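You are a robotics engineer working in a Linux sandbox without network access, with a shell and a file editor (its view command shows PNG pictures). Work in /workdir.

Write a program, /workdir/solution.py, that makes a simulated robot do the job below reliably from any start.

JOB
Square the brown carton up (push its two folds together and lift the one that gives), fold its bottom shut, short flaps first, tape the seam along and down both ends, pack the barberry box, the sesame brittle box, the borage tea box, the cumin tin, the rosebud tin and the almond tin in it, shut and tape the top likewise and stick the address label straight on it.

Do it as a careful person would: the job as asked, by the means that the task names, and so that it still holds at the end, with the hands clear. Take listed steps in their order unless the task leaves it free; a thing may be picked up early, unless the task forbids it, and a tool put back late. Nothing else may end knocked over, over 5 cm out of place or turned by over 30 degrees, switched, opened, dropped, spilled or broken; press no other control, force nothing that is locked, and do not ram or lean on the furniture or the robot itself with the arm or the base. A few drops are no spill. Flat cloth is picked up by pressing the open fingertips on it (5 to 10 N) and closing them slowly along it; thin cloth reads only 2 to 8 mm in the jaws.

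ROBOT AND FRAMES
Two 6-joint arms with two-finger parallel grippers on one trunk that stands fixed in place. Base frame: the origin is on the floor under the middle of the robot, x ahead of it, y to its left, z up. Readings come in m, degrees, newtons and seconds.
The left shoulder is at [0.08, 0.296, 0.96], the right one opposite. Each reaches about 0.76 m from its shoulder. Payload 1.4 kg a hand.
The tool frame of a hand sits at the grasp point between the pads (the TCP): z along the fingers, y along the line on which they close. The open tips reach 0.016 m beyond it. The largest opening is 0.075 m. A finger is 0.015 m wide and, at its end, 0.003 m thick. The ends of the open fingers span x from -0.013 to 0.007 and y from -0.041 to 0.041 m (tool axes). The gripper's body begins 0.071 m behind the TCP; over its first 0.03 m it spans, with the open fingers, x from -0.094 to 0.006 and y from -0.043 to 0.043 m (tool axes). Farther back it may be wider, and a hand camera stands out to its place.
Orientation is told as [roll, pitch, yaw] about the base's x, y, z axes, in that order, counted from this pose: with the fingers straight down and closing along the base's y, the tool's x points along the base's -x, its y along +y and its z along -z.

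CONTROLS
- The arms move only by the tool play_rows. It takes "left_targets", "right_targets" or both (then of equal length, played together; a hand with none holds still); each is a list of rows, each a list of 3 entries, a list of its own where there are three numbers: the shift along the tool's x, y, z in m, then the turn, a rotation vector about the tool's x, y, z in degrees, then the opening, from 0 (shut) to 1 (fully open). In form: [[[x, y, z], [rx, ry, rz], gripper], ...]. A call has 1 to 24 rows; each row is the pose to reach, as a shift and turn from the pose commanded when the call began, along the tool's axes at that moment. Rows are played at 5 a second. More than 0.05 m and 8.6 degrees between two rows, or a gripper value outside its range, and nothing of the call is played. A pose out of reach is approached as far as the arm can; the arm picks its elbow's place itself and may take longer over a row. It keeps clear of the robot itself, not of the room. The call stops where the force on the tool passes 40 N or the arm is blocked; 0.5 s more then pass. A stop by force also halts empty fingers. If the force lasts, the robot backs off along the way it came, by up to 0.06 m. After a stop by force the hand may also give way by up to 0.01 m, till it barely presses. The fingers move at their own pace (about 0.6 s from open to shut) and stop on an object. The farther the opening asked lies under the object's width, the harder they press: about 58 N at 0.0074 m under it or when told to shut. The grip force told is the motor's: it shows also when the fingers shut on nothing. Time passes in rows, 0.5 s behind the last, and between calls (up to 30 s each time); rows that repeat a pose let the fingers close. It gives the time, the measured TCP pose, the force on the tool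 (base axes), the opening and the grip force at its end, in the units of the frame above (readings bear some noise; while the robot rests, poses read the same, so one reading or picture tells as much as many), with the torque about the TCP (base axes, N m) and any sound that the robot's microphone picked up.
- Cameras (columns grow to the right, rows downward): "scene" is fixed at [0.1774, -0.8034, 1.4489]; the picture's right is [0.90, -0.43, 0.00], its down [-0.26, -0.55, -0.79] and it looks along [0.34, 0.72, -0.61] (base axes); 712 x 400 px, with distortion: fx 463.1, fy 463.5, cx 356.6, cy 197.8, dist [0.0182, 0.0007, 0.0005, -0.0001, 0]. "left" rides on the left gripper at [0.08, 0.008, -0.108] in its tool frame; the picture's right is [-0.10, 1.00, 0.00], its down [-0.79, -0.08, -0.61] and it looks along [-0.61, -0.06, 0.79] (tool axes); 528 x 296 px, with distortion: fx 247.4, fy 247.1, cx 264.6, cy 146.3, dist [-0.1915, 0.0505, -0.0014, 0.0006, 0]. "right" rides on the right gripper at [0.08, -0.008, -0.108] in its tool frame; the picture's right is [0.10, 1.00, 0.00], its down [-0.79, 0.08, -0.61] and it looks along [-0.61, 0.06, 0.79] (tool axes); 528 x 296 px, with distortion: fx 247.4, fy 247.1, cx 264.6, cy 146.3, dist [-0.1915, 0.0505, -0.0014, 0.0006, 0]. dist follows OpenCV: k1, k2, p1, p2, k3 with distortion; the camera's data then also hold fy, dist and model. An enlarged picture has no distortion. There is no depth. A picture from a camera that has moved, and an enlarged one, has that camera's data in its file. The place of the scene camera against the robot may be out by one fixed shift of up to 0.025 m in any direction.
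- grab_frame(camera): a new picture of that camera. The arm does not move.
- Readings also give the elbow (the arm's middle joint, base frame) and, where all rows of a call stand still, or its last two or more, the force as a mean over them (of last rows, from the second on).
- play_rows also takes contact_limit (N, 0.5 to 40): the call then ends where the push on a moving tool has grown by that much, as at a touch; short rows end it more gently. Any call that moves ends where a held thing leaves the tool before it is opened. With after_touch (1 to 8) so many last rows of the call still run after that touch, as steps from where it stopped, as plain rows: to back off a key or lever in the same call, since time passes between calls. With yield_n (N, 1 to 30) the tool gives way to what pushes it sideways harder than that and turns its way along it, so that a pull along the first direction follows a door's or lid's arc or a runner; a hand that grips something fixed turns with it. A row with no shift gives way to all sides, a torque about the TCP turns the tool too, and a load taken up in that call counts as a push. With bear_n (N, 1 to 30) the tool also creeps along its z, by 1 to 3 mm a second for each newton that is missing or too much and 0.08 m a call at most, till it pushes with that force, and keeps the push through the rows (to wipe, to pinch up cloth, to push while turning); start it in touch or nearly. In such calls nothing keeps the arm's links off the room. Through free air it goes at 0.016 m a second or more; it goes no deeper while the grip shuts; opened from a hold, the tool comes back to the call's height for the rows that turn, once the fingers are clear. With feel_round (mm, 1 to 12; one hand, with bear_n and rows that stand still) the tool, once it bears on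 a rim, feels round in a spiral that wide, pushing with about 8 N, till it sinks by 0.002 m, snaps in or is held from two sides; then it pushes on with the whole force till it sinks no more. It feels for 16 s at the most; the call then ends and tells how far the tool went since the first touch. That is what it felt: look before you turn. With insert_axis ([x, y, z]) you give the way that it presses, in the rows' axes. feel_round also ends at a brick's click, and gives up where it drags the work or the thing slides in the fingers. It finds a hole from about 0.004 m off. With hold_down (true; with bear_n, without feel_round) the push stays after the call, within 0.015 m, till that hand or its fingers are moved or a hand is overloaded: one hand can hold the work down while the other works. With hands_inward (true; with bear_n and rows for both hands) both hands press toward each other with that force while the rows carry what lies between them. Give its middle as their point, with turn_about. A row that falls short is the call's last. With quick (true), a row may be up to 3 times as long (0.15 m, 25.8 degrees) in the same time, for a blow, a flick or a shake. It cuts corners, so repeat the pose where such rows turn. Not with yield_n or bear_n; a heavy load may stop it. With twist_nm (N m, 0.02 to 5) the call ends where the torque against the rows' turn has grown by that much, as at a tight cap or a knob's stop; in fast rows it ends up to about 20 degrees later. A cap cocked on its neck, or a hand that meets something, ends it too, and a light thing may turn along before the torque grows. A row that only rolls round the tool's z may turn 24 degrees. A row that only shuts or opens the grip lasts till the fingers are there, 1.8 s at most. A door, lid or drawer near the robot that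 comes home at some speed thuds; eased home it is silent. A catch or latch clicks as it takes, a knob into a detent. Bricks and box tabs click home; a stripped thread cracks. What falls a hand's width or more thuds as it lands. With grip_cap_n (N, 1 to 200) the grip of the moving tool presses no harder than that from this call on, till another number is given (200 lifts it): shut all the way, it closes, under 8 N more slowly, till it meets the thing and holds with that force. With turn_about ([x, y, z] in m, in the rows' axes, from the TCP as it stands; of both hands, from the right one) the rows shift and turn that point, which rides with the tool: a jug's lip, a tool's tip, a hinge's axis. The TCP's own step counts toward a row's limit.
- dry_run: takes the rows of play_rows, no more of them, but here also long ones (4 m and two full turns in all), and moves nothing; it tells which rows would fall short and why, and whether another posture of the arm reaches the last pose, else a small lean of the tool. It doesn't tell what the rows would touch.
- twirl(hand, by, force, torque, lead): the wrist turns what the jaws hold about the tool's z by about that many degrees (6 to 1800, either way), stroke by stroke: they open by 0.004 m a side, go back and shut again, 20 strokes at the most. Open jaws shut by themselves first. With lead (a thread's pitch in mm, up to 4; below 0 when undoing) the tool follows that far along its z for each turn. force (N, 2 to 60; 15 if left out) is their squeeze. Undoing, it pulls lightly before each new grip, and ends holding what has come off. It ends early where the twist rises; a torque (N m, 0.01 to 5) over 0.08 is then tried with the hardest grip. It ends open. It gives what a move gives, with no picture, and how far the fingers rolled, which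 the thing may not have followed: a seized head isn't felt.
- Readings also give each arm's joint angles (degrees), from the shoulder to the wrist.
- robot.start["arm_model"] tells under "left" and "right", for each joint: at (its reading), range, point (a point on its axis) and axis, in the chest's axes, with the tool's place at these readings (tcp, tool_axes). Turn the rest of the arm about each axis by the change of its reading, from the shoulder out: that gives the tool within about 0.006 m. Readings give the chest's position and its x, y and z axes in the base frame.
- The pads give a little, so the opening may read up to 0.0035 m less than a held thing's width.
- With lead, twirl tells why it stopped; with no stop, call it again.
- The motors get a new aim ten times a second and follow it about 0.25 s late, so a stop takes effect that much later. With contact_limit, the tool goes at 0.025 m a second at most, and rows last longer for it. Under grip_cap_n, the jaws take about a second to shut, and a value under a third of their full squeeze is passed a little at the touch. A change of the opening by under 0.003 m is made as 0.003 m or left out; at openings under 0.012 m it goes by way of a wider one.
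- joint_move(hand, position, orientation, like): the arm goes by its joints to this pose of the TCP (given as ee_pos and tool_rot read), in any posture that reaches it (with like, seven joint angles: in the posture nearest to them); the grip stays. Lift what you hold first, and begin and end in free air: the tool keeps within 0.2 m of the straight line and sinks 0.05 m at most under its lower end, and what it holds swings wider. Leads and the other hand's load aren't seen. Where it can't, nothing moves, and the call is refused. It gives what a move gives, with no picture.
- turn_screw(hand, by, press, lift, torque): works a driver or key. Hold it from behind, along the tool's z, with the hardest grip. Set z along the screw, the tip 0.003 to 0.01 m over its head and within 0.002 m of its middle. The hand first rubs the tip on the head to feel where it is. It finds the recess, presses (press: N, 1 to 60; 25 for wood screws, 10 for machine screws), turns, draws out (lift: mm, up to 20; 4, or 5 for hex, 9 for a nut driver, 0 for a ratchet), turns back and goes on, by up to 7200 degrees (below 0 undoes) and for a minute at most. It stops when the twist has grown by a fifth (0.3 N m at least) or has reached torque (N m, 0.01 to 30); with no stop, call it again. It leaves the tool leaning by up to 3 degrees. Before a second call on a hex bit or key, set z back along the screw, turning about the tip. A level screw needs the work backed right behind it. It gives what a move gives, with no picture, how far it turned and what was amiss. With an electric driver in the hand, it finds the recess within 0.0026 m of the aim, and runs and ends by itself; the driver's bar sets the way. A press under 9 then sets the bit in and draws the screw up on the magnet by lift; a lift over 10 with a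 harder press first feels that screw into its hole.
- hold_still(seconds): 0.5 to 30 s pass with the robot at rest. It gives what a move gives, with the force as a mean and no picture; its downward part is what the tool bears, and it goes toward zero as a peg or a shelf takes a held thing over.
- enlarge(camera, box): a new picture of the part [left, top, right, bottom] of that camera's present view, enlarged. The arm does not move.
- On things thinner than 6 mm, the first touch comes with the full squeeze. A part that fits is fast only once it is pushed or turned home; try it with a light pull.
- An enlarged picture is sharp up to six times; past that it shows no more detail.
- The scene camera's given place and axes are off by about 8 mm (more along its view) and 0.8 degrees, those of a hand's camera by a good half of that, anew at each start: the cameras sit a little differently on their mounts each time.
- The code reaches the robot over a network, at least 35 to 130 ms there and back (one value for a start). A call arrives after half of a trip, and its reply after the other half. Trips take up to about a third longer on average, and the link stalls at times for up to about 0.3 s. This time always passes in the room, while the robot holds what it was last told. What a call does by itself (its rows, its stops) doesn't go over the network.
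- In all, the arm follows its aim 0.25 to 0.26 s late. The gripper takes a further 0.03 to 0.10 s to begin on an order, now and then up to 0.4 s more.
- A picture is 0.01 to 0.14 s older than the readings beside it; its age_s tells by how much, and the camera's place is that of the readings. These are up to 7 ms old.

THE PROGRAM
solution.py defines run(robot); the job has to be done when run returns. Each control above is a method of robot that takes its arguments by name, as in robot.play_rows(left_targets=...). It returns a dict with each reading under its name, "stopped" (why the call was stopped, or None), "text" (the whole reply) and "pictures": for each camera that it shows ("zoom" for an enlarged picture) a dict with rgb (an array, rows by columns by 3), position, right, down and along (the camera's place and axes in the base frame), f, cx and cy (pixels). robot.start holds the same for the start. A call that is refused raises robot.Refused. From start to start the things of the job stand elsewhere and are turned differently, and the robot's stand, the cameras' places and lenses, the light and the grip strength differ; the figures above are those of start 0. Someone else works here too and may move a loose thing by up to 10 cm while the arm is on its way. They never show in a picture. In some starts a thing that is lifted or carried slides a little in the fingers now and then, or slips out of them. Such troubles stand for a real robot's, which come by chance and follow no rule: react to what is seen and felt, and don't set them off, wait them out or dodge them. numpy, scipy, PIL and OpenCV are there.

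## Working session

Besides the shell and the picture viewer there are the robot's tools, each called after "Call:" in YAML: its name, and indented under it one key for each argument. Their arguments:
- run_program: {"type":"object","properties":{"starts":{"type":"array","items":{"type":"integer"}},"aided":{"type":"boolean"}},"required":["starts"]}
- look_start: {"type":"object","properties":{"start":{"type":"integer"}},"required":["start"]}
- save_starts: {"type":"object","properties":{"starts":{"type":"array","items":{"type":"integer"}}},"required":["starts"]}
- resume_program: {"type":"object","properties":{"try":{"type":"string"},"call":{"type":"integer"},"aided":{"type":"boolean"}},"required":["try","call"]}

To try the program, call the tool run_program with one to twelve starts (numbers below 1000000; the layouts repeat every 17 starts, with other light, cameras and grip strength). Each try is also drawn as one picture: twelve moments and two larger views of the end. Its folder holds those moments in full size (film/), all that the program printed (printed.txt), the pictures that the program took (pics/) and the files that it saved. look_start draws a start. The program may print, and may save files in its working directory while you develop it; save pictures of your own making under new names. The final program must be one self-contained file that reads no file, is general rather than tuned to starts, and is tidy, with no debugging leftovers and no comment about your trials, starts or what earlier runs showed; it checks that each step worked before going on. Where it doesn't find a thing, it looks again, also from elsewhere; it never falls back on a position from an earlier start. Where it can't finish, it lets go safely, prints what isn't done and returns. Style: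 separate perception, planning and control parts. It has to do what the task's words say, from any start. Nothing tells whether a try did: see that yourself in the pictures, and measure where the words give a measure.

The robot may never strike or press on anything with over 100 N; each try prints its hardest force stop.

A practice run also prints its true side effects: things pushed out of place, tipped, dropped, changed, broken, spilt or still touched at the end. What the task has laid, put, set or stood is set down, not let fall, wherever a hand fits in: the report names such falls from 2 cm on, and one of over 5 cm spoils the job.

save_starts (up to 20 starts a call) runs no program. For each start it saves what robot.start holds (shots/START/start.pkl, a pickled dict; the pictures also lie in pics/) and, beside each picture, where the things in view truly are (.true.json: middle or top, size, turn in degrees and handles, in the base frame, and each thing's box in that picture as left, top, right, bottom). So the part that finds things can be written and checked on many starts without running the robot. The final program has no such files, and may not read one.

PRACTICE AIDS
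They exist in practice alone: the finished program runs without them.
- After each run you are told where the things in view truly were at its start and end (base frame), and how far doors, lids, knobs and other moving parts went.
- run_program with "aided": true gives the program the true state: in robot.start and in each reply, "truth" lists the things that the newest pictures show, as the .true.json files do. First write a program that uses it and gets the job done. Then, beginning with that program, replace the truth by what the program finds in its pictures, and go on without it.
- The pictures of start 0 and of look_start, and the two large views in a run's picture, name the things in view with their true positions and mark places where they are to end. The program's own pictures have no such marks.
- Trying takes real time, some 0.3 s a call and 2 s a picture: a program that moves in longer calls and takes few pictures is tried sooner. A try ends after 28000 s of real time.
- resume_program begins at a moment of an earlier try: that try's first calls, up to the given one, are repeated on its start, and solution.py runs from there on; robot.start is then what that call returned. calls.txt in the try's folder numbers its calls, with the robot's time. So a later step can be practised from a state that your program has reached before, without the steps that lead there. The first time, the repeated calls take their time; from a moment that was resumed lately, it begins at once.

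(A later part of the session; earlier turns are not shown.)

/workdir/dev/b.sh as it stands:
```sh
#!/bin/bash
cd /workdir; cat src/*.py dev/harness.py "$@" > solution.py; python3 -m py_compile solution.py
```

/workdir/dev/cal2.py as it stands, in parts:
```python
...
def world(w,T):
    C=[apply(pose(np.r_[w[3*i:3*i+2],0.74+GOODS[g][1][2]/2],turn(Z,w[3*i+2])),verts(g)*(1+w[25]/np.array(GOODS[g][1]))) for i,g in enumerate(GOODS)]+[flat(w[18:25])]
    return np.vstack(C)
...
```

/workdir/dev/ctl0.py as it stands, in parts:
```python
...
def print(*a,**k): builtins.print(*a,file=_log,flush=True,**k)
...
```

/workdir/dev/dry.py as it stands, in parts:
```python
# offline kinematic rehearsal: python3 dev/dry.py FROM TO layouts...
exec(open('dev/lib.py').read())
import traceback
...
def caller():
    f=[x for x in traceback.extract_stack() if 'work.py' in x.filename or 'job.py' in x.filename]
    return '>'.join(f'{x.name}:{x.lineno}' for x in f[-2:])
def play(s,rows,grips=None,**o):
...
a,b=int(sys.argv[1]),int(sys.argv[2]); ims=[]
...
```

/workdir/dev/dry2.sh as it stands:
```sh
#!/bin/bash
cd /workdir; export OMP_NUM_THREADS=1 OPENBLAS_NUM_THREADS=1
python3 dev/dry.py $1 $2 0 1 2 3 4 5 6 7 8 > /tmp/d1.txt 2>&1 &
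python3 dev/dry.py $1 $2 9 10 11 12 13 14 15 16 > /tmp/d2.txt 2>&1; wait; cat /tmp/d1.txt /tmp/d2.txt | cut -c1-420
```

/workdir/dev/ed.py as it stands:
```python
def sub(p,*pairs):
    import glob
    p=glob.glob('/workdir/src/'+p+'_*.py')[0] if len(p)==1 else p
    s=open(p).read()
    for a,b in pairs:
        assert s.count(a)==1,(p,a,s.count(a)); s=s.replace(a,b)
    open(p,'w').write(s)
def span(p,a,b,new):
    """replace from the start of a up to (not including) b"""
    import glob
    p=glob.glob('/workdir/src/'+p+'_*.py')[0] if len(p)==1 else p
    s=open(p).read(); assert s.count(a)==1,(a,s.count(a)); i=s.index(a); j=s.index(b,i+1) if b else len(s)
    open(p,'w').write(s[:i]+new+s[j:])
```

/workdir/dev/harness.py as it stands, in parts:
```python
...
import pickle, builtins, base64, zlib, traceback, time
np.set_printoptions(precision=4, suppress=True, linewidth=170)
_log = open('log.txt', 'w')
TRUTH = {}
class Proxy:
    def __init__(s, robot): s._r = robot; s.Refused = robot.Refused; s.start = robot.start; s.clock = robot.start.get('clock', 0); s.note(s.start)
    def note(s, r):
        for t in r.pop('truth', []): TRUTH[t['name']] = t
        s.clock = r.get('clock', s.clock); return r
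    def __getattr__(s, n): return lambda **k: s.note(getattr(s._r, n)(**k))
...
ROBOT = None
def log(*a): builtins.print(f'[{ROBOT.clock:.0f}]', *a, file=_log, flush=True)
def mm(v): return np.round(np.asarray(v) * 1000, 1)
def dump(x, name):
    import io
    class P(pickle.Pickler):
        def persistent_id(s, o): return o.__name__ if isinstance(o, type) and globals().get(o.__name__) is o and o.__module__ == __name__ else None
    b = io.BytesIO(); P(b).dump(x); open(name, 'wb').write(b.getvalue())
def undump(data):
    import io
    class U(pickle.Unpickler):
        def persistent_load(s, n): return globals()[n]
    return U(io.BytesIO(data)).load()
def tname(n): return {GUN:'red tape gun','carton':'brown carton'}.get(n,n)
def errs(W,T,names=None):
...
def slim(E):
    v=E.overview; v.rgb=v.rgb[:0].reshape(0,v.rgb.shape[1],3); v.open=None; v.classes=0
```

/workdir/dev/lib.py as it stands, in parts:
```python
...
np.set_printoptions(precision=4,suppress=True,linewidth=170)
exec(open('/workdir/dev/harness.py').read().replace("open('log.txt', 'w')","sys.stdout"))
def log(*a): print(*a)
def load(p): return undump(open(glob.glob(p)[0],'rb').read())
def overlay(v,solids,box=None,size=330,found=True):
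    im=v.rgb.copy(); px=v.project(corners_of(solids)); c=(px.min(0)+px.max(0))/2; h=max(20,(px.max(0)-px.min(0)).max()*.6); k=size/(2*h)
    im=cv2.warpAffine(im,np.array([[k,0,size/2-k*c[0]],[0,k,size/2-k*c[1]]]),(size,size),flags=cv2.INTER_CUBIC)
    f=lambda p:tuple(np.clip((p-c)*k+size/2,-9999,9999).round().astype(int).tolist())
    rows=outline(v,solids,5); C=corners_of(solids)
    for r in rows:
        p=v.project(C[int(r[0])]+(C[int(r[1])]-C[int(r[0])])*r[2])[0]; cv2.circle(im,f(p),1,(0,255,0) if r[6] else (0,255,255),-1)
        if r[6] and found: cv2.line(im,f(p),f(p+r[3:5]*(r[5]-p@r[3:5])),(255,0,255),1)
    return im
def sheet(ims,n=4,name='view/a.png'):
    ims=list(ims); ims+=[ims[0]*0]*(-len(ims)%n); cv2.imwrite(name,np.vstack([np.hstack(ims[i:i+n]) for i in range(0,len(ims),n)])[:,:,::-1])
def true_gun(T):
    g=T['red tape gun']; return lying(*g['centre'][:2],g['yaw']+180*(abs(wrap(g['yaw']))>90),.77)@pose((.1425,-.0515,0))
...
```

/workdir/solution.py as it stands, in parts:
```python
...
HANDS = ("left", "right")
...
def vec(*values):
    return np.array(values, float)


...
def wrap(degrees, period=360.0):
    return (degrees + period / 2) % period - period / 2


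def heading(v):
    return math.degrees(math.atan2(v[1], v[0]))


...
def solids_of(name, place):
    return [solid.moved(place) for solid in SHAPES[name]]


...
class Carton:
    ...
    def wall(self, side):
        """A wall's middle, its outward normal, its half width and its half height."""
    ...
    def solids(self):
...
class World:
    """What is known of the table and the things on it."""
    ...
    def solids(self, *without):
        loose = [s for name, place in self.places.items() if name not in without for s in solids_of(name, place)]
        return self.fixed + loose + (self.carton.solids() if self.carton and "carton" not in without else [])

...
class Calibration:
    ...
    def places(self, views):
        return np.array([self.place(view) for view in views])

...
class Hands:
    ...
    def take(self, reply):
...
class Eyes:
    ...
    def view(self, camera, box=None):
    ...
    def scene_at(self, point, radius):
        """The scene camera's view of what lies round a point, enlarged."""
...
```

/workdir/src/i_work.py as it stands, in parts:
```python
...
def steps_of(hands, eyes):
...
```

```bash
cd /workdir; sed -n 1,290p src/c_see.py; ls runs | tail -3; ls runs/064_start0 runs/064_start0/pics | head -20; tail -3 runs/064_start0/calls.txt | cut -c1-200; df -h /workdir | tail -1
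```

```text
# ======================================================================================
# Perception: pictures, outlines, and the fitting of shapes to them
# ======================================================================================

# Hue from and to, least and most saturation, least and most brightness; all against the table's colour.
COLOURS = {
    "white": (80, 140, 0.06, 0.24, 0.9, 9), "dark": (0, 360, 0, 0.6, 0, 0.5),
    "red": (-16, 13, 0.4, 9, 0.17, 9), "pink": (14, 48, 0.27, 0.9, 0.2, 9), "purple": (54, 92, 0.27, 9, 0.2, 9),
    "blue": (104, 150, 0.3, 9, 0.27, 9), "green": (172, 250, 0.2, 9, 0.17, 9), "yellow": (-95, -69, 0.38, 9, 0.17, 9),
    "orange": (-69, -45, 0.52, 9, 0.17, 9), "brown": (-68, -32, 0.13, 0.52, 0.15, 9),
}
COLOUR_BIT = {name: 1 << k for k, name in enumerate(COLOURS)}
EDGE_BIAS = 0.001  # coloured outlines show about this much inside the true ones


def sample(image, pixels, how=cv2.INTER_NEAREST):
    pixels = np.clip(pixels, -9, 9999).astype(np.float32)
    return cv2.remap(image, pixels[..., 0], pixels[..., 1], how, borderMode=cv2.BORDER_REPLICATE)


class View:
    """One picture, the place of its camera, and the parts of the robot that may hide things in it."""

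    def __init__(self, camera, picture):
        self.camera, self.rgb = camera, picture["rgb"]
        self.size = vec(self.rgb.shape[1], self.rgb.shape[0])
        self.focal, self.middle = vec(picture["f"], picture.get("fy", picture["f"])), vec(picture["cx"], picture["cy"])
        self.lens = np.asarray(picture.get("dist", np.zeros(5)), float)
        axes = np.column_stack([picture["right"], picture["down"], picture["along"]])
        self.place = self.told = pose(picture["position"], Rotation.from_matrix(axes).as_matrix())
        self.screens, self.open = [], np.ones(self.rgb.shape[:2], np.uint8)
        self.joints = self.mount = self.white = self.classes = None

    def develop(self, white):
        """Sort the pixels by colour."""
        self.white = white.astype(np.float32)
        light = cv2.GaussianBlur((self.rgb.astype(np.float32) + 4) / self.white, (0, 0), 0.7)
        red, green, blue = np.moveaxis(np.log(light), 2, 0)
        hue, saturation, bright = np.degrees(np.arctan2(blue - green, red - green)), np.hypot(blue - green, red - green), light.max(2)
        self.classes = np.zeros(hue.shape, np.uint16)
        for name, (first, last, pale, deep, dark, light) in COLOURS.items():
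            fits = ((hue - first) % 360 < last - first) & (saturation >= pale) & (saturation < deep) & (bright > dark) & (bright < light)
            self.classes[fits] |= COLOUR_BIT[name]

    def screen(self, parts):
        """Note convex parts, each given by its corners, that hide what lies behind them."""
        self.screens, hidden = [], np.zeros(self.rgb.shape[:2], np.uint8)
        for corners in parts:
            depths = self.local(corners)[:, 2]
            if depths.min() > 0.01:
                order, flat = self.hull(corners)
                self.screens.append((flat, depths.min()))
                ring = np.vstack([corners[order] + (corners[np.roll(order, -1)] - corners[order]) * k for k in (0, 0.3, 0.6)])
                cv2.fillConvexPoly(hidden, cv2.convexHull(np.clip(self.project(ring), -3000, 3000).astype(np.int32)), 1)
        self.open = 1 - cv2.dilate(hidden, np.ones((13, 13), np.uint8))

    def local(self, points, place=None):
        place = self.place if place is None else place
        return (np.atleast_2d(points) - place[:3, 3]) @ place[:3, :3]

    def project(self, points, place=None):
        local = self.local(points, place)
        x, y = local[:, :2].T / np.maximum(local[:, 2], 0.005)
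        k1, k2, p1, p2 = self.lens[:4]
        r = x * x + y * y
        scale = 1 + k1 * r + k2 * r * r
        bent = np.column_stack([x * scale + 2 * p1 * x * y + p2 * (r + 2 * x * x), y * scale + p1 * (r + 2 * y * y) + 2 * p2 * x * y])
        return bent * self.focal + self.middle

    def directions(self, pixels):
        """Unit rays through pixels, in the camera's axes."""
        flat = cv2.undistortPoints(((pixels - self.middle) / self.focal)[:, None], np.eye(3), self.lens)[:, 0]
        rays = np.column_stack([flat, np.ones(len(flat))])
        return rays / np.linalg.norm(rays, axis=1, keepdims=True)

    def within(self, pixels, border=0):
        return np.all((pixels >= border) & (pixels <= self.size - 1 - border), axis=1)

    def hull(self, corners):
        local = self.local(corners)
        flat = local[:, :2] / np.maximum(local[:, 2:], 0.005)
        order = cv2.convexHull(flat.astype(np.float32), returnPoints=False)[:, 0]
        return order, flat[order]

    def shows(self, points, *colours):
        """For each point: whether it is in open view, and whether its pixel has one of the colours."""
        pixels = self.project(points)
        seen = self.within(pixels, 1) & (self.local(points)[:, 2] > 0.03)
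        column, row = np.where(seen[:, None], np.rint(pixels), 0).astype(int).T
        seen &= self.open[row, column] > 0
        return seen, seen & (self.classes[row, column] & sum(COLOUR_BIT[c] for c in colours) > 0)


def table_colour(views):
    """The colour of the bare table in one camera's pictures."""
    grid = np.array([(x, y, TABLE) for x in np.arange(0.33, 0.65, 0.015) for y in np.arange(-0.55, 0.55, 0.015)])
    found = []
    for view in views:
        pixels = view.project(grid)
        column, row = pixels[view.within(pixels) & (view.local(grid)[:, 2] > 0.05)].astype(int).T
        found.append(cv2.blur(view.rgb, (3, 3))[row, column][view.open[row, column] > 0])
    logs = np.log(np.vstack(found) + 4.0)
    logs = logs[logs.mean(1) > np.percentile(logs.mean(1), 30)]
    tints = logs[:, ::2] - logs[:, 1:2]
    usual = np.median(tints[tints[:, 0] < np.percentile(tints[:, 0], 60)], axis=0)
    return np.exp(np.median(logs[np.linalg.norm(tints - usual, axis=1) < 0.05], axis=0))


def corners_of(solids):
    return np.vstack([s.corners(EDGE_BIAS * (s.colour not in ("brown", "white"))) for s in solids])


def outline(view, solids, reach, others=()):
    """Seek the solids' outline within reach pixels. Rows: corner, corner, share, normal (2), where found, whether found."""
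    corners = corners_of(solids)
    ends = np.cumsum([len(UNIT_DRUM if s.round else UNIT_BLOCK) for s in solids])
    groups = np.split(np.arange(len(corners)), ends[:-1])
    bodies = [corners[group] for group in groups] + [s.corners() for s in others]
    every = [*solids, *others]
    colours = [s.colour for s in every]
    hulls, depths = [view.hull(body) for body in bodies], [view.local(body)[:, 2] for body in bodies]
    rows, pixel = [np.zeros((0, 7))], 1 / view.focal[0]
    for k, (group, (order, flat)) in enumerate(zip(groups, hulls)):
        if colours[k] is None or depths[k].min() < 0.02 or len(order) < 3:
            continue
        lengths = np.linalg.norm(np.roll(flat, -1, 0) - flat, axis=1) / pixel
        stops = np.cumsum(lengths)
        marks = np.arange(1, stops[-1], max(4, stops[-1] / 120))
        edge = np.searchsorted(stops, marks)
        share = 1 - (stops[edge] - marks) / lengths[edge]
        a, b = group[order[edge]], group[np.roll(order, -1)[edge]]
        points = corners[a] + (corners[b] - corners[a]) * share[:, None]
        pixels, local = view.project(points), view.local(points)
        along = view.project(points + (corners[b] - corners[a]) * 1e-3) - pixels
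        normals = along[:, ::-1] * vec(1, -1) / (np.linalg.norm(along, axis=1, keepdims=True) + 1e-12)
        at, keep = local[:, :2] / local[:, 2:], view.within(pixels, 4)
        for j, (_, other) in enumerate(hulls):
            if j != k and len(other) > 2 and depths[j].min() > 0.01 and keep.any():
                if colours[j] == colours[k]:
                    keep &= (depth_inside(other, at + normals * 0.7 * pixel) < 0) & (depth_inside(other, at + normals * 6 * pixel) < 0)
                else:
                    keep &= (depth_inside(other, at) < -2 * pixel) | ~every[j].hides(view.place[:3, 3], points)
        for other, depth in view.screens:
            if len(other) > 2 and keep.any():
                keep &= (depth_inside(other, at) < -5 * pixel) | (local[:, 2] < depth)
        if keep.any():
            rows.append(np.column_stack([a[keep], b[keep], share[keep], normals[keep],
                                         *find_edges(view, colours[k], pixels[keep], normals[keep], reach)]))
    return np.vstack(rows)


def find_edges(view, colour, pixels, normals, reach):
    """Where a colour ends along each normal, as a coordinate along that normal, and whether it does."""
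    steps = np.arange(-reach - 4, reach + 5)
    lines = pixels[:, None] + normals[:, None] * steps[:, None]
    inside = (sample(view.classes, lines) & COLOUR_BIT[colour] > 0).astype(float)
    score = ndimage.correlate1d(inside, vec(1, 1, 1, 0, -1, -1, -1) / 3, axis=1)[:, 4:-4]
    best, row = np.argmax(score - 0.3 * np.abs(steps[4:-4]) / reach, axis=1), np.arange(len(pixels))
    red, green, blue = np.moveaxis(sample(view.rgb, lines, cv2.INTER_LINEAR) / view.white, 2, 0)
    hue = sum(COLOURS[colour][:2]) / 2
    tint = blue if colour == "white" else (red - green) * cosd(hue) + (blue - green) * sind(hue)
    near = ndimage.gaussian_filter1d(tint, 0.7, axis=1)[row[:, None], best[:, None] + np.arange(1, 8)]
    fall = np.maximum(near[:, :-1] - near[:, 1:], 0) ** 2 + 1e-9
    edge = pixels + normals * (best - reach + fall @ np.arange(-2.5, 3) / fall.sum(1))[:, None]
    return np.sum(edge * normals, axis=1), (score[row, best] > 0.6) & view.within(edge, 3)


def misses(view, corners, rows, place=None):
    """How far an outline lies from its edges in the picture, in milliradians."""
    a, b = corners[rows[:, 0].astype(int)], corners[rows[:, 1].astype(int)]
    pixels = view.project(a + (b - a) * rows[:, 2:3], place)
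    return (np.sum(pixels * rows[:, 3:5], axis=1) - rows[:, 5]) * 1000 / view.focal[0]


class Fit:
    """A shape, solids(values), fitted to its outline in some views. spread is how far the guess may be off."""

    def __init__(self, solids, guess, spread, views, reaches=(0.03, 0.015, 0.008, 0.005), others=()):
        guess, spread = np.asarray(guess, float), np.asarray(spread, float)
        x = np.zeros(len(guess))
        ranges = [max(0.1, np.linalg.norm(view.local(corners_of(solids(guess)).mean(0)))) for view in views]
        for reach in reaches:
            shape = solids(guess + x * spread)
            rows = [outline(view, shape, int(np.clip(reach / far * view.focal[0], 3, 60)), others) for view, far in zip(views, ranges)]
            found = [r[r[:, 6] > 0] for r in rows]

            def residuals(y):
                corners = corners_of(solids(guess + y * spread))
                return np.concatenate([misses(view, corners, r) * far for view, r, far in zip(views, found, ranges)])

            x, doubt = robust_fit(residuals, x, reach * 300, weight=0.05)
        self.values, self.doubt = guess + x * spread, doubt * spread
        self.count = int(np.sum(np.abs(residuals(x)) < 3))
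        self.share = self.count / max(1, sum(map(len, rows)))

    def good(self, share=0.55, count=25):
        return self.share >= share and self.count >= count


def shift_and_turn(place, values):
    return turned_about(shifted(place, vec(values[0], values[1], 0)), place[:3, 3] + vec(values[0], values[1], 0), Z, values[2])


def fit_thing(name, place, views, spread=(0.02, 0.02, 20), others=(), **options):
    """Fit a thing that rests on a level surface; gives its place and the fit."""
    fit = Fit(lambda values: solids_of(name, shift_and_turn(place, values)), np.zeros(3), spread, views, others=others, **options)
    return shift_and_turn(place, fit.values), fit


# ======================================================================================
# Perception: finding things on the table
# ======================================================================================

CELL = 0.005
GRID = np.stack(np.meshgrid(np.arange(0.12, 0.95, CELL), np.arange(-0.85, 0.85, CELL), indexing="ij"), -1)


def votes(views, z, *colours, doubt=0.7):
    """For each cell of a level grid: the share of the views that show one of the colours there."""
    points = np.column_stack([GRID.reshape(-1, 2), np.full(GRID[..., 0].size, z)])
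    seen, hits = np.sum([view.shows(points, *colours) for view in views], axis=0)
    return (hits / (seen + doubt)).reshape(GRID.shape[:2])


def cells_near(point, radius):
    return np.linalg.norm(GRID - point[:2], axis=2) < radius


def cells_in(polygon, margin=0.0):
    return depth_inside(polygon, GRID.reshape(-1, 2)).reshape(GRID.shape[:2]) > margin


def peak(shares, size):
    smooth = ndimage.uniform_filter(shares, round(size / CELL))
    return GRID[smooth > 0.97 * smooth.max()].mean(0), smooth.max()


def patch(mask, bridge=3):
    """The cells of the largest patch of a mask."""
    labels, count = ndimage.label(ndimage.binary_opening(ndimage.binary_closing(mask, iterations=bridge), iterations=2))
    return GRID[labels == 1 + np.argmax(np.bincount(labels.ravel())[1:])] if count else None


def rectangle(cells):
    """Middle and heading of the long side of the least rectangle round some cells."""
    middle, sides, degrees = cv2.minAreaRect(cells.astype(np.float32))
    return np.array(middle), degrees + 90 * (sides[0] < sides[1])


def find_table(views):
    """The corners of the table, from the straight edges in a plan of it put together from all views."""
    points = np.column_stack([GRID.reshape(-1, 2), np.full(GRID[..., 0].size, TABLE)])
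    steps, counts = np.zeros((2, *GRID.shape[:2], 3)), np.zeros((2, *GRID.shape[:2], 1))
    for view in views:
        seen = view.shows(points)[0].reshape(*GRID.shape[:2], 1)
        logs = np.log(sample(view.rgb, view.project(points).reshape(GRID.shape), cv2.INTER_LINEAR) + 4.0)
        logs[..., ::2] = 3 * (logs[..., ::2] - logs[..., 1:2])
        for axis in (0, 1):
            both = np.roll(seen, -1, axis) & np.roll(seen, 1, axis)
            steps[axis] += both * np.clip(np.roll(logs, -1, axis) - np.roll(logs, 1, axis), -0.2, 0.2)
            counts[axis] += both
    steps /= counts + 1
    xs, ys = GRID[:, 0, 0], GRID[0, :, 1]
    across = np.linalg.norm(np.median(steps[0][:, np.abs(ys) < 0.55], axis=1), axis=1)
    front = xs[np.argmax(across * (xs > 0.17) * (xs < 0.42))]
    along = np.linalg.norm(np.median(steps[1][(xs > front + 0.02) & (xs < front + 0.4)], axis=0), axis=1)
    width = round(TABLE_WIDTH / CELL)
    along = ndimage.uniform_filter1d(along, 3)
    right = ys[np.argmax(along[:-width] * along[width:])]
    left = right + TABLE_WIDTH
    return np.array([(front, right), (front + TABLE_DEPTH, right), (front + TABLE_DEPTH, left), (front, left)])


def nearest_views(views, point, count=8):
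    seeing = [view for view in views if view.shows(point[None])[0][0]]
    return sorted(seeing, key=lambda view: np.linalg.norm(view.local(point)) / min(view.focal[0], 500))[:count] or views[:1]


def guess_gun(views, area):
    orange = ndimage.maximum_filter(ndimage.uniform_filter(votes(views, TABLE + 0.03, "orange"), 5), 25) > 0.3
    roll, strength = peak(votes(views, TABLE + 0.05, "orange", "red") * orange * area, 0.09)
    red = votes(views, TABLE + 0.04, "red")
    reach = [cells_near(roll + apply(lying(0, 0, a, 0), vec(-0.23, 0.037, 0) - ROLL)[:2], 0.025) for a in range(0, 360, 6)]
    axes = turn(Z, 6 * np.argmax([red[cells].sum() for cells in reach]))
    guess = pose(np.r_[roll, TABLE + GUN_HEIGHT] - axes @ ROLL, axes)
    return [guess] if strength > 0.1 else []


064_start6
064_start7
064_start8
runs/064_start0:
calls.txt
film
film.png
log.txt
pics
printed.txt
solution.py
tour.pkl
w.pkl

runs/064_start0/pics:
000_left.json
000_left.png
000_right.json
000_right.png
000_scene.json
000_scene.png
006_scene.json
006_scene.png
73 106.1 s play_rows
74 106.2 s grab_frame
75 109.3 s play_rows
/dev/vda        252G  3.1G   79G   4% /
```

```bash
cd /workdir; python3 - <<'E'
exec(open('dev/ed.py').read())
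sub('dev/harness.py',("s.start = robot.start; s.clock","s.start = robot.start; s.calls = 0; s.clock"),
 ("        s.clock = r.get('clock', s.clock); return r","        s.clock = r.get('clock', s.clock); s.calls += r is not s.start; return r"),
 ("builtins.print(f'[{ROBOT.clock:.0f}]', *a,","builtins.print(f'[{ROBOT.calls}]', *[np.round(x, 3) if isinstance(x, (float, np.ndarray)) else x for x in a],"),
 ("np.set_printoptions(precision=4, suppress=True, linewidth=170)","np.set_printoptions(precision=4, suppress=True, linewidth=170, legacy='1.25')"),
 ("def mm(v): return np.round(np.asarray(v) * 1000, 1)","def mm(v): return '(' + ' '.join(f'{x:.0f}' if abs(x) > 9.9 else f'{x:.1f}' for x in np.ravel(v) * 1000) + ')'"),
 ("""{mm(p-t['centre'])[0]:.0f},{mm(p-t['centre'])[1]:.0f}\"""","""{(p-t['centre'])[0]*1e3:.0f},{(p-t['centre'])[1]*1e3:.0f}\""""))
s=open('dev/lib.py').read(); i=s.index('def overlay'); j=s.index('def true_gun')
open('dev/harness.py','a').write(s[i:j]+"def snap(*a, **k): pass\n")
open('dev/lib.py','w').write(s[:i]+s[j:])
E
cat > dev/x_run.py <<'E'

import copy
EYES = None
def snap(tag, point=None, radius=0.2, cams=()):
    """debug picture from the scene camera, and from hands"""
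    W = EYES.hands.world
    point = point if point is not None else (W.carton.centre if W.carton else vec(0.42, 0, 0.82))
    ims = [cv2.resize(v.rgb, (528, 296)) for v in [EYES.scene_at(point, radius)] + [EYES.view(c) for c in cams]]
    cv2.imwrite(f'snap_{ROBOT.calls:04d}_{tag}.jpg', np.hstack(ims)[:, :, ::-1])
def carton_err(c):
    t = TRUTH.get('brown carton')
    if not t or c is None: return ''
    w = min((c.wall(s)[0] - t['centre'] for s in ('front', 'back')), key=np.linalg.norm)
    return f"err {mm(w)} {wrap(heading(c.u) - t['yaw'], 180):.1f}d"
def keep(tag, views, solids, extra):
    sheet([overlay(v, solids, size=300) for v in views[-4:]], min(4, len(views)), f'ov_{ROBOT.calls:04d}_{tag}.jpg')
    vs = [copy.copy(v) for v in views]
    for v in vs: v.classes = None
    dump((vs, EYES.hands.world, EYES.calibration, EYES.white, dict(TRUTH), extra), f'fit_{ROBOT.calls:04d}_{tag}.pkl')
_fit_carton, _spot = Eyes.fit_carton, Eyes.spot
def fit_carton(s, shape, guess, spread, views, *a, **k):
    before, fit = s.hands.world.carton, None
    try: fit = _fit_carton(s, shape, guess, spread, views, *a, **k); return fit
    finally:
        c = s.hands.world.carton; keep('carton', views, c.solids(), (before, guess, spread))
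        if fit: log('FIT', mm(fit.values[:2]), np.round(fit.values[2:], 1), 'moved', mm(fit.values[:2] - guess[:2]), f'n{fit.count} s{fit.share:.2f}', carton_err(c))
def spot(s, name, views, *a, **k):
    W = s.hands.world; before = W.places.get(name); ok = _spot(s, name, views, *a, **k)
    if name in W.places: keep(name[:4], views, solids_of(name, W.places[name]), (name, before))
    log('SPOT', ok, errs(W, TRUTH, [name])); return ok
Eyes.fit_carton, Eyes.spot = fit_carton, spot
def run(robot):
    global ROBOT, EYES
    ROBOT = robot = Proxy(robot)
    if RESUME:
        H, E, k0, robot.calls = undump(zlib.decompress(base64.b64decode(RESUME))); H.robot = robot; H.take(robot.start)
    else:
        H = Hands(robot, World()); E = Eyes(H); k0 = 0
    EYES = E
    if 'before' in globals(): before(H, E)
    for k, (name, step) in list(enumerate(steps_of(H, E)))[k0:STOP]:
        log('==', k, name, f't={robot.clock:.0f}')
        try: step()
        except Exception as e:
            log('FAIL', k, repr(e), '>'.join(f'{x.name}:{x.lineno}' for x in traceback.extract_tb(e.__traceback__)[1:]))
            snap('fail', radius=0.25, cams=HANDS); dump((H, E), 'fail.pkl'); break
        if k == 0: log(errs(H.world, TRUTH))
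        E2 = copy.copy(E); E2.overview = copy.copy(E.overview); slim(E2); E2.overview.screens = []
        dump((H, E2, k + 1, robot.calls), f'ck{k + 1}.pkl')
    if 'after' in globals(): after(H, E)
E
cat > dev/go.sh <<'E'
#!/bin/bash
# dev/go.sh STOP [RUN K] [extra.py] : build; with RUN K resume before step K
cd /workdir; python3 - "$@" > /tmp/x_cfg.py <<'P'
import sys,base64,zlib,glob
a=sys.argv[1:]; print('STOP =',a[0])
if len(a)>2:
    d=glob.glob(f'runs/{a[1]}')[0]; b=open(f'{d}/ck{a[2]}.pkl','rb').read()
    print('RESUME =',repr(base64.b64encode(zlib.compress(b)).decode()))
    exec(open('dev/lib.py').read()); print('try',d[5:],'call',undump(b)[3],file=sys.stderr)
else: print('RESUME = None')
P
dev/b.sh dev/x_run.py /tmp/x_cfg.py $4
E
chmod +x dev/go.sh; dev/go.sh 5
```

```text
(no output)
```

Call:
run_program:
  starts: [13,0,10,4]
  aided: true

```text
start 13: the program ran to its end; ended at 405 s after 235 calls; force stops 0; side effects: none; picture: runs/065_start13/film.png
truly, at the start (base frame, m): brown carton middle [0.398, 0.084, 0.742], turned -90.0 degrees; barberry box middle [0.627, 0.404, 0.758], turned -34.0 degrees; brown carton inside top [0.353, 0.084, 0.818], turned -90.0 degrees; sesame brittle box middle [0.387, 0.292, 0.755], turned 38.0 degrees; borage tea box middle [0.587, 0.266, 0.76], turned -62.0 degrees; cumin tin middle [0.424, 0.397, 0.759], turned -56.0 degrees; rosebud tin middle [0.282, 0.316, 0.76], turned 137.0 degrees; almond tin middle [0.305, 0.409, 0.76], turned -60.0 degrees; address label middle [0.558, -0.449, 0.815], turned -81.0 degrees; brown carton back bottom flap middle [0.308, -0.065, 0.751], turned to 0.0 degrees (shut 90.0, open 0.0); brown carton right bottom flap middle [0.311, -0.1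, 0.744], turned to -0.0 degrees (shut 90.0, open 0.0); brown carton front bottom flap middle [0.309, 0.085, 0.742], turned to 0.0 degrees (shut 90.0, open 0.0); brown carton left bottom flap middle [0.313, 0.12, 0.748], turned to 0.0 degrees (shut 90.0, open 0.0); brown carton back wall middle [0.397, -0.066, 0.751], turned to 178.0 degrees (shut 90.0, open 0.0); brown carton right wall middle [0.396, -0.101, 0.744], turned to 2.0 degrees (shut 90.0, open 0.0); brown carton left wall middle [0.398, 0.119, 0.748], turned to 2.0 degrees (shut 90.0, open 0.0)
truly, at the end (base frame, m): brown carton middle [0.398, 0.084, 0.742], turned -90.0 degrees; barberry box middle [0.355, 0.523, 0.758], turned -54.0 degrees; brown carton inside top [0.353, 0.084, 0.818], turned -90.0 degrees; sesame brittle box middle [0.504, 0.5, 0.755], turned 114.0 degrees; borage tea box middle [0.587, 0.266, 0.76], turned -62.0 degrees; cumin tin middle [0.424, 0.397, 0.759], turned -56.0 degrees; rosebud tin middle [0.282, 0.316, 0.76], turned 137.0 degrees; almond tin middle [0.305, 0.409, 0.76], turned -60.0 degrees; address label middle [0.558, -0.449, 0.815], turned -81.0 degrees; brown carton left wall middle [0.398, 0.119, 0.748], turned to 2.0 degrees (shut 90.0, open 0.0); brown carton left top flap middle [0.483, 0.119, 0.748], turned to 0.0 degrees (shut 90.0, open 0.0); brown carton right wall middle [0.396, -0.101, 0.744], turned to 2.0 degrees (shut 90.0, open 0.0); brown carton right top flap middle [0.481, -0.102, 0.744], turned to -0.0 degrees (shut 90.0, open 0.0); brown carton back wall middle [0.397, -0.066, 0.751], turned to 178.0 degrees (shut 90.0, open 0.0); brown carton front top flap middle [0.487, 0.083, 0.742], turned to 0.0 degrees (shut 90.0, open 0.0); brown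 carton back top flap middle [0.485, -0.066, 0.751], turned to 0.0 degrees (shut 90.0, open 0.0)
truly, parts that move: brown carton back bottom flap turns from 90 (shut) to 0 (open) degrees: 0 at the start, 0 to 0 on the way, 0 at the end; brown carton right bottom flap turns from 90 (shut) to 0 (open) degrees: -0 at the start, -0 to -0 on the way, -0 at the end; brown carton front bottom flap turns from 90 (shut) to 0 (open) degrees: 0 at the start, 0 to 0 on the way, 0 at the end; brown carton left bottom flap turns from 90 (shut) to 0 (open) degrees: 0 at the start, 0 to 0 on the way, 0 at the end; brown carton back wall turns from 90 (shut) to 0 (open) degrees: 178 at the start, 178 to 178 on the way, 178 at the end; brown carton right wall turns from 90 (shut) to 0 (open) degrees: 2 at the start, 2 to 2 on the way, 2 at the end; brown carton left wall turns from 90 (shut) to 0 (open) degrees: 2 at the start, 2 to 2 on the way, 2 at the end; brown carton left top flap turns from 90 (shut) to 0 (open) degrees: 0 at the start, 0 to 0 on the way, 0 at the end

start 0: the program ran to its end; ended at 522 s after 288 calls; force stops 0; side effects: none; picture: runs/065_start0/film.png
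truly, at the start (base frame, m): brown carton middle [0.444, 0.068, 0.742], turned -88.0 degrees; barberry box middle [0.397, 0.281, 0.758], turned -3.0 degrees; brown carton inside top [0.399, 0.067, 0.818], turned -88.0 degrees; sesame brittle box middle [0.693, 0.408, 0.755], turned -106.0 degrees; borage tea box middle [0.676, 0.06, 0.76], turned 10.0 degrees; cumin tin middle [0.393, 0.407, 0.759], turned -2.0 degrees; rosebud tin middle [0.495, 0.242, 0.76], turned 177.0 degrees; almond tin middle [0.61, 0.235, 0.76], turned 11.0 degrees; address label middle [0.479, -0.459, 0.815], turned -127.0 degrees; brown carton back bottom flap middle [0.361, -0.085, 0.751], turned to 0.0 degrees (shut 90.0, open 0.0); brown carton right bottom flap middle [0.366, -0.12, 0.744], turned to -0.0 degrees (shut 90.0, open 0.0); brown carton front bottom flap middle [0.355, 0.065, 0.742], turned to 0.0 degrees (shut 90.0, open 0.0); brown carton left bottom flap middle [0.357, 0.1, 0.748], turned to 0.0 degrees (shut 90.0, open 0.0); brown carton back wall middle [0.45, -0.081, 0.751], turned to 178.0 degrees (shut 90.0, open 0.0); brown carton left wall middle [0.442, 0.103, 0.748], turned to 2.0 degrees (shut 90.0, open 0.0); brown carton right wall middle [0.451, -0.117, 0.744], turned to 2.0 degrees (shut 90.0, open 0.0)
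truly, at the end (base frame, m): brown carton middle [0.451, 0.079, 0.742], turned -93.0 degrees; barberry box middle [0.588, 0.503, 0.758], turned 86.0 degrees; brown carton inside top [0.406, 0.081, 0.818], turned -93.0 degrees; sesame brittle box middle [0.514, 0.457, 0.755], turned -71.0 degrees; borage tea box middle [0.391, 0.523, 0.76], turned -30.0 degrees; cumin tin middle [0.393, 0.407, 0.759], turned -2.0 degrees; rosebud tin middle [0.589, 0.303, 0.76], turned 58.0 degrees; address label middle [0.479, -0.459, 0.815], turned -127.0 degrees; brown carton right bottom flap middle [0.358, -0.102, 0.744], turned to -0.0 degrees (shut 90.0, open 0.0); brown carton back bottom flap middle [0.356, -0.067, 0.751], turned to 0.4 degrees (shut 90.0, open 0.0); brown carton right wall middle [0.443, -0.106, 0.744], turned to 2.0 degrees (shut 90.0, open 0.0); brown carton back wall middle [0.444, -0.071, 0.751], turned to 178.0 degrees (shut 90.0, open 0.0); brown carton right top flap middle [0.528, -0.11, 0.744], turned to 0.0 degrees (shut 90.0, open 0.0); brown carton left bottom flap middle [0.368, 0.117, 0.748], turned to 0.0 degrees (shut 90.0, open 0.0); brown carton back top flap middle [0.533, -0.075, 0.751], turned to 0.0 degrees (shut 90.0, open 0.0); red tape gun middle [0.38, -0.34, 0.769], turned 57.0 degrees
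truly, parts that move: brown carton back bottom flap turns from 90 (shut) to 0 (open) degrees: 0 at the start, 0 to 0.4 on the way, 0.4 at the end; brown carton right bottom flap turns from 90 (shut) to 0 (open) degrees: -0 at the start, -0 to -0 on the way, -0 at the end; brown carton front bottom flap turns from 90 (shut) to 0 (open) degrees: 0 at the start, 0 to 0 on the way, 0 at the end; brown carton left bottom flap turns from 90 (shut) to 0 (open) degrees: 0 at the start, 0 to 0 on the way, 0 at the end; brown carton back wall turns from 90 (shut) to 0 (open) degrees: 178 at the start, 178 to 178 on the way, 178 at the end; brown carton left wall turns from 90 (shut) to 0 (open) degrees: 2 at the start, 2 to 2 on the way, 2 at the end; brown carton right wall turns from 90 (shut) to 0 (open) degrees: 2 at the start, 2 to 2 on the way, 2 at the end; brown carton left top flap turns from 90 (shut) to 0 (open) degrees: 0 at the start, 0 to 0 on the way, 0 at the end

start 10: the program ran to its end; ended at 250 s after 141 calls; force stops 0; side effects: none; picture: runs/065_start10/film.png
truly, at the start (base frame, m): brown carton middle [0.426, 0.104, 0.742], turned -123.0 degrees; barberry box middle [0.369, 0.377, 0.758], turned 9.0 degrees; brown carton inside top [0.389, 0.128, 0.818], turned -123.0 degrees; sesame brittle box middle [0.523, 0.414, 0.755], turned 91.0 degrees; borage tea box middle [0.475, 0.597, 0.76], turned -83.0 degrees; cumin tin middle [0.525, 0.301, 0.759], turned 38.0 degrees; rosebud tin middle [0.445, 0.486, 0.76], turned 18.0 degrees; almond tin middle [0.265, 0.408, 0.76], turned 158.0 degrees; address label middle [0.574, -0.398, 0.815], turned -104.0 degrees; brown carton back bottom flap middle [0.269, 0.027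, 0.751], turned to 0.0 degrees (shut 90.0, open 0.0); brown carton right bottom flap middle [0.253, -0.004, 0.744], turned to -0.0 degrees (shut 90.0, open 0.0); brown carton back wall middle [0.344, -0.021, 0.751], turned to 178.0 degrees (shut 90.0, open 0.0); brown carton front bottom flap middle [0.352, 0.153, 0.742], turned to 0.0 degrees (shut 90.0, open 0.0); brown carton back top flap middle [0.418, -0.07, 0.751], turned to 0.0 degrees (shut 90.0, open 0.0); brown carton left bottom flap middle [0.374, 0.18, 0.748], turned to 0.0 degrees (shut 90.0, open 0.0); brown carton left wall middle [0.445, 0.133, 0.748], turned to 2.0 degrees (shut 90.0, open 0.0)
truly, at the end (base frame, m): brown carton middle [0.417, 0.094, 0.742], turned -123.0 degrees; barberry box middle [0.369, 0.377, 0.758], turned 9.0 degrees; brown carton inside top [0.38, 0.118, 0.818], turned -123.0 degrees; sesame brittle box middle [0.523, 0.414, 0.755], turned 91.0 degrees; borage tea box middle [0.475, 0.597, 0.76], turned -83.0 degrees; cumin tin middle [0.294, 0.589, 0.759], turned 180.0 degrees; rosebud tin middle [0.445, 0.486, 0.76], turned 18.0 degrees; address label middle [0.574, -0.398, 0.815], turned -104.0 degrees; red tape gun middle [0.291, -0.494, 0.769], turned 39.0 degrees; brown carton left bottom flap middle [0.365, 0.17, 0.748], turned to 0.0 degrees (shut 90.0, open 0.0)
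truly, parts that move: brown carton back bottom flap turns from 90 (shut) to 0 (open) degrees: 0 at the start, 0 to 0 on the way, 0 at the end; brown carton right bottom flap turns from 90 (shut) to 0 (open) degrees: -0 at the start, -0 to -0 on the way, -0 at the end; brown carton back wall turns from 90 (shut) to 0 (open) degrees: 178 at the start, 178 to 178 on the way, 178 at the end; brown carton front bottom flap turns from 90 (shut) to 0 (open) degrees: 0 at the start, 0 to 0 on the way, 0 at the end; brown carton back top flap turns from 90 (shut) to 0 (open) degrees: 0 at the start, 0 to 0.3 on the way, 0.3 at the end; brown carton left bottom flap turns from 90 (shut) to 0 (open) degrees: 0 at the start, 0 to 0 on the way, 0 at the end; brown carton left wall turns from 90 (shut) to 0 (open) degrees: 2 at the start, 2 to 2 on the way, 2 at the end; brown carton left top flap turns from 90 (shut) to 0 (open) degrees: 0 at the start, 0 to 0 on the way, 0 at the end

start 4: the program ran to its end; ended at 419 s after 236 calls; force stops 0; side effects: none; picture: runs/065_start4/film.png
truly, at the start (base frame, m): brown carton middle [0.376, 0.088, 0.742], turned -84.0 degrees; barberry box middle [0.3, 0.323, 0.758], turned -156.0 degrees; brown carton inside top [0.331, 0.084, 0.818], turned -84.0 degrees; sesame brittle box middle [0.568, 0.303, 0.755], turned 111.0 degrees; borage tea box middle [0.444, 0.316, 0.76], turned -10.0 degrees; cumin tin middle [0.292, 0.475, 0.759], turned -97.0 degrees; rosebud tin middle [0.445, 0.412, 0.76], turned 98.0 degrees; almond tin middle [0.435, 0.549, 0.76], turned 152.0 degrees; address label middle [0.455, -0.415, 0.815], turned -97.0 degrees; brown carton back bottom flap middle [0.302, -0.07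, 0.751], turned to 0.0 degrees (shut 90.0, open 0.0); brown carton front bottom flap middle [0.287, 0.079, 0.742], turned to 0.0 degrees (shut 90.0, open 0.0); brown carton left bottom flap middle [0.288, 0.115, 0.748], turned to 0.0 degrees (shut 90.0, open 0.0); brown carton back wall middle [0.39, -0.061, 0.751], turned to 178.0 degrees (shut 90.0, open 0.0); brown carton left wall middle [0.372, 0.123, 0.748], turned to 2.0 degrees (shut 90.0, open 0.0); brown carton back top flap middle [0.479, -0.053, 0.751], turned to 0.0 degrees (shut 90.0, open 0.0); brown carton front top flap middle [0.464, 0.097, 0.742], turned to 0.0 degrees (shut 90.0, open 0.0)
truly, at the end (base frame, m): brown carton middle [0.375, 0.088, 0.742], turned -84.0 degrees; barberry box middle [0.3, 0.323, 0.758], turned -156.0 degrees; brown carton inside top [0.331, 0.084, 0.818], turned -84.0 degrees; sesame brittle box middle [0.266, 0.621, 0.755], turned 148.0 degrees; borage tea box middle [0.562, 0.374, 0.76], turned 99.0 degrees; cumin tin middle [0.292, 0.475, 0.759], turned -97.0 degrees; rosebud tin middle [0.445, 0.412, 0.76], turned 98.0 degrees; almond tin middle [0.435, 0.549, 0.76], turned 152.0 degrees; address label middle [0.455, -0.415, 0.815], turned -97.0 degrees; brown carton left top flap middle [0.457, 0.132, 0.748], turned to 0.0 degrees (shut 90.0, open 0.0); brown carton front top flap middle [0.464, 0.097, 0.742], turned to 0.0 degrees (shut 90.0, open 0.0); brown carton right top flap middle [0.478, -0.088, 0.744], turned to -0.0 degrees (shut 90.0, open 0.0); brown carton left wall middle [0.372, 0.123, 0.748], turned to 2.0 degrees (shut 90.0, open 0.0); brown carton right wall middle [0.393, -0.096, 0.744], turned to 2.0 degrees (shut 90.0, open 0.0); brown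 carton back top flap middle [0.478, -0.052, 0.751], turned to 0.0 degrees (shut 90.0, open 0.0); brown carton back wall middle [0.39, -0.061, 0.751], turned to 178.0 degrees (shut 90.0, open 0.0)
truly, parts that move: brown carton back bottom flap turns from 90 (shut) to 0 (open) degrees: 0 at the start, 0 to 0 on the way, 0 at the end; brown carton front bottom flap turns from 90 (shut) to 0 (open) degrees: 0 at the start, 0 to 0 on the way, 0 at the end; brown carton left bottom flap turns from 90 (shut) to 0 (open) degrees: 0 at the start, 0 to 0 on the way, 0 at the end; brown carton back wall turns from 90 (shut) to 0 (open) degrees: 178 at the start, 178 to 178 on the way, 178 at the end; brown carton left wall turns from 90 (shut) to 0 (open) degrees: 2 at the start, 2 to 2 on the way, 2 at the end; brown carton back top flap turns from 90 (shut) to 0 (open) degrees: 0 at the start, 0 to 0 on the way, 0 at the end; brown carton front top flap turns from 90 (shut) to 0 (open) degrees: 0 at the start, 0 to 0 on the way, 0 at the end; brown carton left top flap turns from 90 (shut) to 0 (open) degrees: 0 at the start, 0 to 0 on the way, 0 at the end
```

```bash
cd /workdir; for s in 13 0; do echo "--- $s"; cut -c1-170 runs/065_start$s/log.txt; done; for s in 10 4; do echo "--- $s"; grep -v SPOT runs/065_start$s/log.txt | cut -c1-200 | tail -12; done
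```

```text
--- 13
[0] == 0 look over the table t=0
[75] barb 11,0,0.7d | sesa 9,-1,0.4d | bora 9,-0,-2.0d | cumi 10,1 | rose 9,-0 | almo 9,1 | tape 9,-2,0.7d | addr 8,-3,-0.3d | cart 9,-1,-0.5d
[75] == 1 lay the tape gun ready t=109
[77] SPOT True tape 10,-2,0.5d
[79] SPOT True tape 10,-2,0.9d
[93] == 2 make room t=154
[95] SPOT True barb 9,0,1.4d
[102] fetch barberry box left 1.0 [0.365 0.525] 0.049
[110] SPOT True sesa 9,-0,0.3d
[115] fetch sesame brittle box left 1.0 [0.515 0.5  ] 0.047
[123] == 3 square the carton t=200
[132] FIT (408 83) [89.5  1.5] moved (0.5 0.1) n361 s1.00 err (9.5 -1.1 0.0) -0.5d
[132] slide 7 ((38, 38), (0, 0), 0) [0.445 0.08  0.742]
[142] rise (-0.6 0.3) ['(-0.3 -0.1 0.3)', '(-0.8 -0.1 -0.5)']
[154] FIT (407 83) [89.6  1.6] moved (-38 2.6) n351 s1.00 err (8.9 -1.4 0.0) -0.4d
[154] slide 7 ((38, 38), (0, 0), 0) [0.445 0.08  0.742]
[163] rise (-0.5 0.1) ['(-1.4 0.5 -1.6)', '(1.5 -0.1 0.8)']
[175] FIT (408 84) [89.4  1.6] moved (-37 3.9) n352 s1.00 err (9.7 -0.1 0.0) -0.6d
[175] slide 7 ((38, 38), (0, 0), 0) [0.445 0.08  0.742]
[184] rise (-0.3 0.2) ['(-0.5 1.0 -0.1)', '(0.5 -0.3 -0.4)']
[196] FIT (407 83) [89.5  1.6] moved (-38 2.6) n352 s0.99 err (9.0 -1.4 0.0) -0.5d
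[196] slide 7 ((38, 38), (0, 0), 0) [0.445 0.08  0.742]
[205] rise (-0.1 0.2) ['(0.1 0.5 0.4)', '(-0.2 -0.6 -0.1)']
[217] FIT (407 83) [89.5  1.5] moved (-38 2.9) n356 s1.00 err (9.2 -1.1 0.0) -0.5d
[217] slide 7 ((38, 38), (0, 0), 0) [0.445 0.08  0.742]
[228] rise (-0.3 -0.0) ['(1.2 0.9 -0.1)', '(-0.9 -0.2 -0.8)']
[232] FAIL 3 Trouble('the carton does not slide into place') square:1995>slide:1991
--- 0
[0] == 0 look over the table t=0
[75] barb -0,-2,-1.1d | sesa 1,-5,-0.6d | bora -2,-7,0.3d | cumi 1,-3 | rose -1,-5 | almo -1,-6 | tape -4,-6,0.3d | addr -6,-7,0.0d | cart -2,-5,-0.2d
[75] == 1 lay the tape gun ready t=109
[77] SPOT True tape -3,-5,-0.7d
[79] SPOT True tape -2,-5,-0.3d
[93] == 2 make room t=154
[95] SPOT False bora -2,-7,0.3d
[97] SPOT True bora -4,-5,-3.9d
[99] SPOT True bora -7,-6,-2.9d
[105] fetch borage tea box left 0.907 [0.39  0.525] 0.045
[114] SPOT True sesa 1,-6,-0.7d
[121] fetch sesame brittle box left 0.87 [0.515 0.45 ] 0.05
[131] SPOT True almo -1,-5
[136] fetch almond tin left 0.858 [0.49  0.575] 0.053
[147] SPOT True rose -1,-4
[154] fetch rosebud tin left 0.728 [0.59 0.3 ] 0.051
[163] SPOT True barb 0,-1,1.0d
[168] fetch barberry box left 0.652 [0.59 0.5 ] 0.049
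[176] == 3 square the carton t=308
[184] FIT (442 62) [91.9  1.7] moved (-0.2 -0.7) n426 s0.99 err (-2.4 -5.9 0.0) -0.1d
[184] slide 7 ((38, 12), (0, 20), 0.11) [0.445 0.14  0.742]
[193] rise (0.2 1.3) ['(0.5 -0.1 -0.6)', '(0.0 -0.2 0.6)']
[205] FIT (445 67) [90.   1.6] moved (0.0 -73) n423 s0.99 err (-2.0 -5.2 0.0) -0.0d
[205] slide 7 ((38, 12), (0, 0), 0.075) [0.445 0.14  0.742]
[214] rise (0.1 -1.0) ['(0.0 0.2 -0.5)', '(-0.1 0.1 -0.5)']
[226] FIT (447 69) [88.9  1.7] moved (1.9 -71) n428 s0.99 err (-1.1 -5.5 0.0) -0.1d
[226] slide 7 ((38, 12), (0, 0), 0.075) [0.445 0.14  0.742]
[237] rise (-0.1 -0.8) ['(0.5 -0.3 -0.5)', '(-0.2 0.1 -0.9)']
[249] FIT (447 69) [88.5  1.7] moved (1.9 -71) n430 s1.00 err (-2.1 -5.1 0.0) -0.5d
[249] slide 7 ((38, 12), (0, 0), 0.075) [0.445 0.14  0.742]
[260] rise (0.0 -0.7) ['(0.3 -0.2 -0.3)', '(0.4 0.5 -0.0)']
[272] FIT (449 72) [87.6  1.6] moved (3.6 -68) n433 s0.99 err (-1.4 -6.0 0.0) -0.4d
[272] slide 7 ((38, 12), (0, 0), 0.075) [0.445 0.14  0.742]
[281] rise (0.0 -0.9) ['(0.5 0.4 0.3)', '(-0.4 0.2 0.1)']
[285] FAIL 3 Trouble('the carton does not slide into place') square:1995>slide:1991
--- 10
[0] == 0 look over the table t=0
[75] barb -4,5,0.7d | sesa -4,6,0.4d | bora -5,6,-0.2d | cumi -3,5 | rose -4,6 | almo -4,6 | tape 0,4,0.6d | addr 1,4,0.7d | cart -4,5,0.0d
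[75] == 1 lay the tape gun ready t=108
[94] == 2 make room t=157
[103] fetch cumin tin left 1.0 [0.29 0.6 ] 0.049
[109] == 3 square the carton t=183
[117] FIT (422 109) [57.   2.2] moved (-0.4 -0.1) n519 s0.99 err (-3.9 5.8 0.0) -0.0d
[117] slide 7 ((38, 12), (20, 0), -0.04) [0.445 0.1   0.742]
[126] rise (0.6 2.0) ['(0.8 -1.6 0.6)', '(0.4 -0.3 0.7)']
[138] FAIL 3 Trouble('the carton is not as it should be') square:1995>slide:1974>look:1906>carton_on_side:1721>fit_carton:2479>fit_carton:1705
--- 4
[153] slide 7 ((38, 38), (0, 0), -0.04) [0.445 0.08  0.742]
[163] rise (-0.3 1.2) ['(0.2 -0.1 0.5)', '(-0.6 -0.0 -1.9)']
[175] FIT (376 89) [95.5  1.7] moved (-69 9.3) n396 s0.99 err (0.1 1.3 0.0) -0.5d
[175] slide 7 ((38, 38), (0, 0), -0.04) [0.445 0.08  0.742]
[184] rise (-0.4 0.5) ['(-0.0 -0.1 0.2)', '(0.4 -0.7 -1.2)']
[196] FIT (376 89) [95.6  1.7] moved (-69 9.5) n399 s1.00 err (0.1 1.5 0.0) -0.4d
[196] slide 7 ((38, 38), (0, 0), -0.04) [0.445 0.08  0.742]
[206] rise (-0.1 0.9) ['(-0.3 0.1 -0.1)', '(0.5 -0.5 0.1)']
[218] FIT (376 90) [95.5  1.7] moved (-69 9.8) n403 s1.00 err (-0.1 1.8 0.0) -0.5d
[218] slide 7 ((38, 38), (0, 0), -0.04) [0.445 0.08  0.742]
[229] rise (-0.3 1.5) ['(-1.5 -0.4 -1.0)', '(0.1 0.1 -0.5)']
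[233] FAIL 3 Trouble('the carton does not slide into place') square:1995>slide:1991
```

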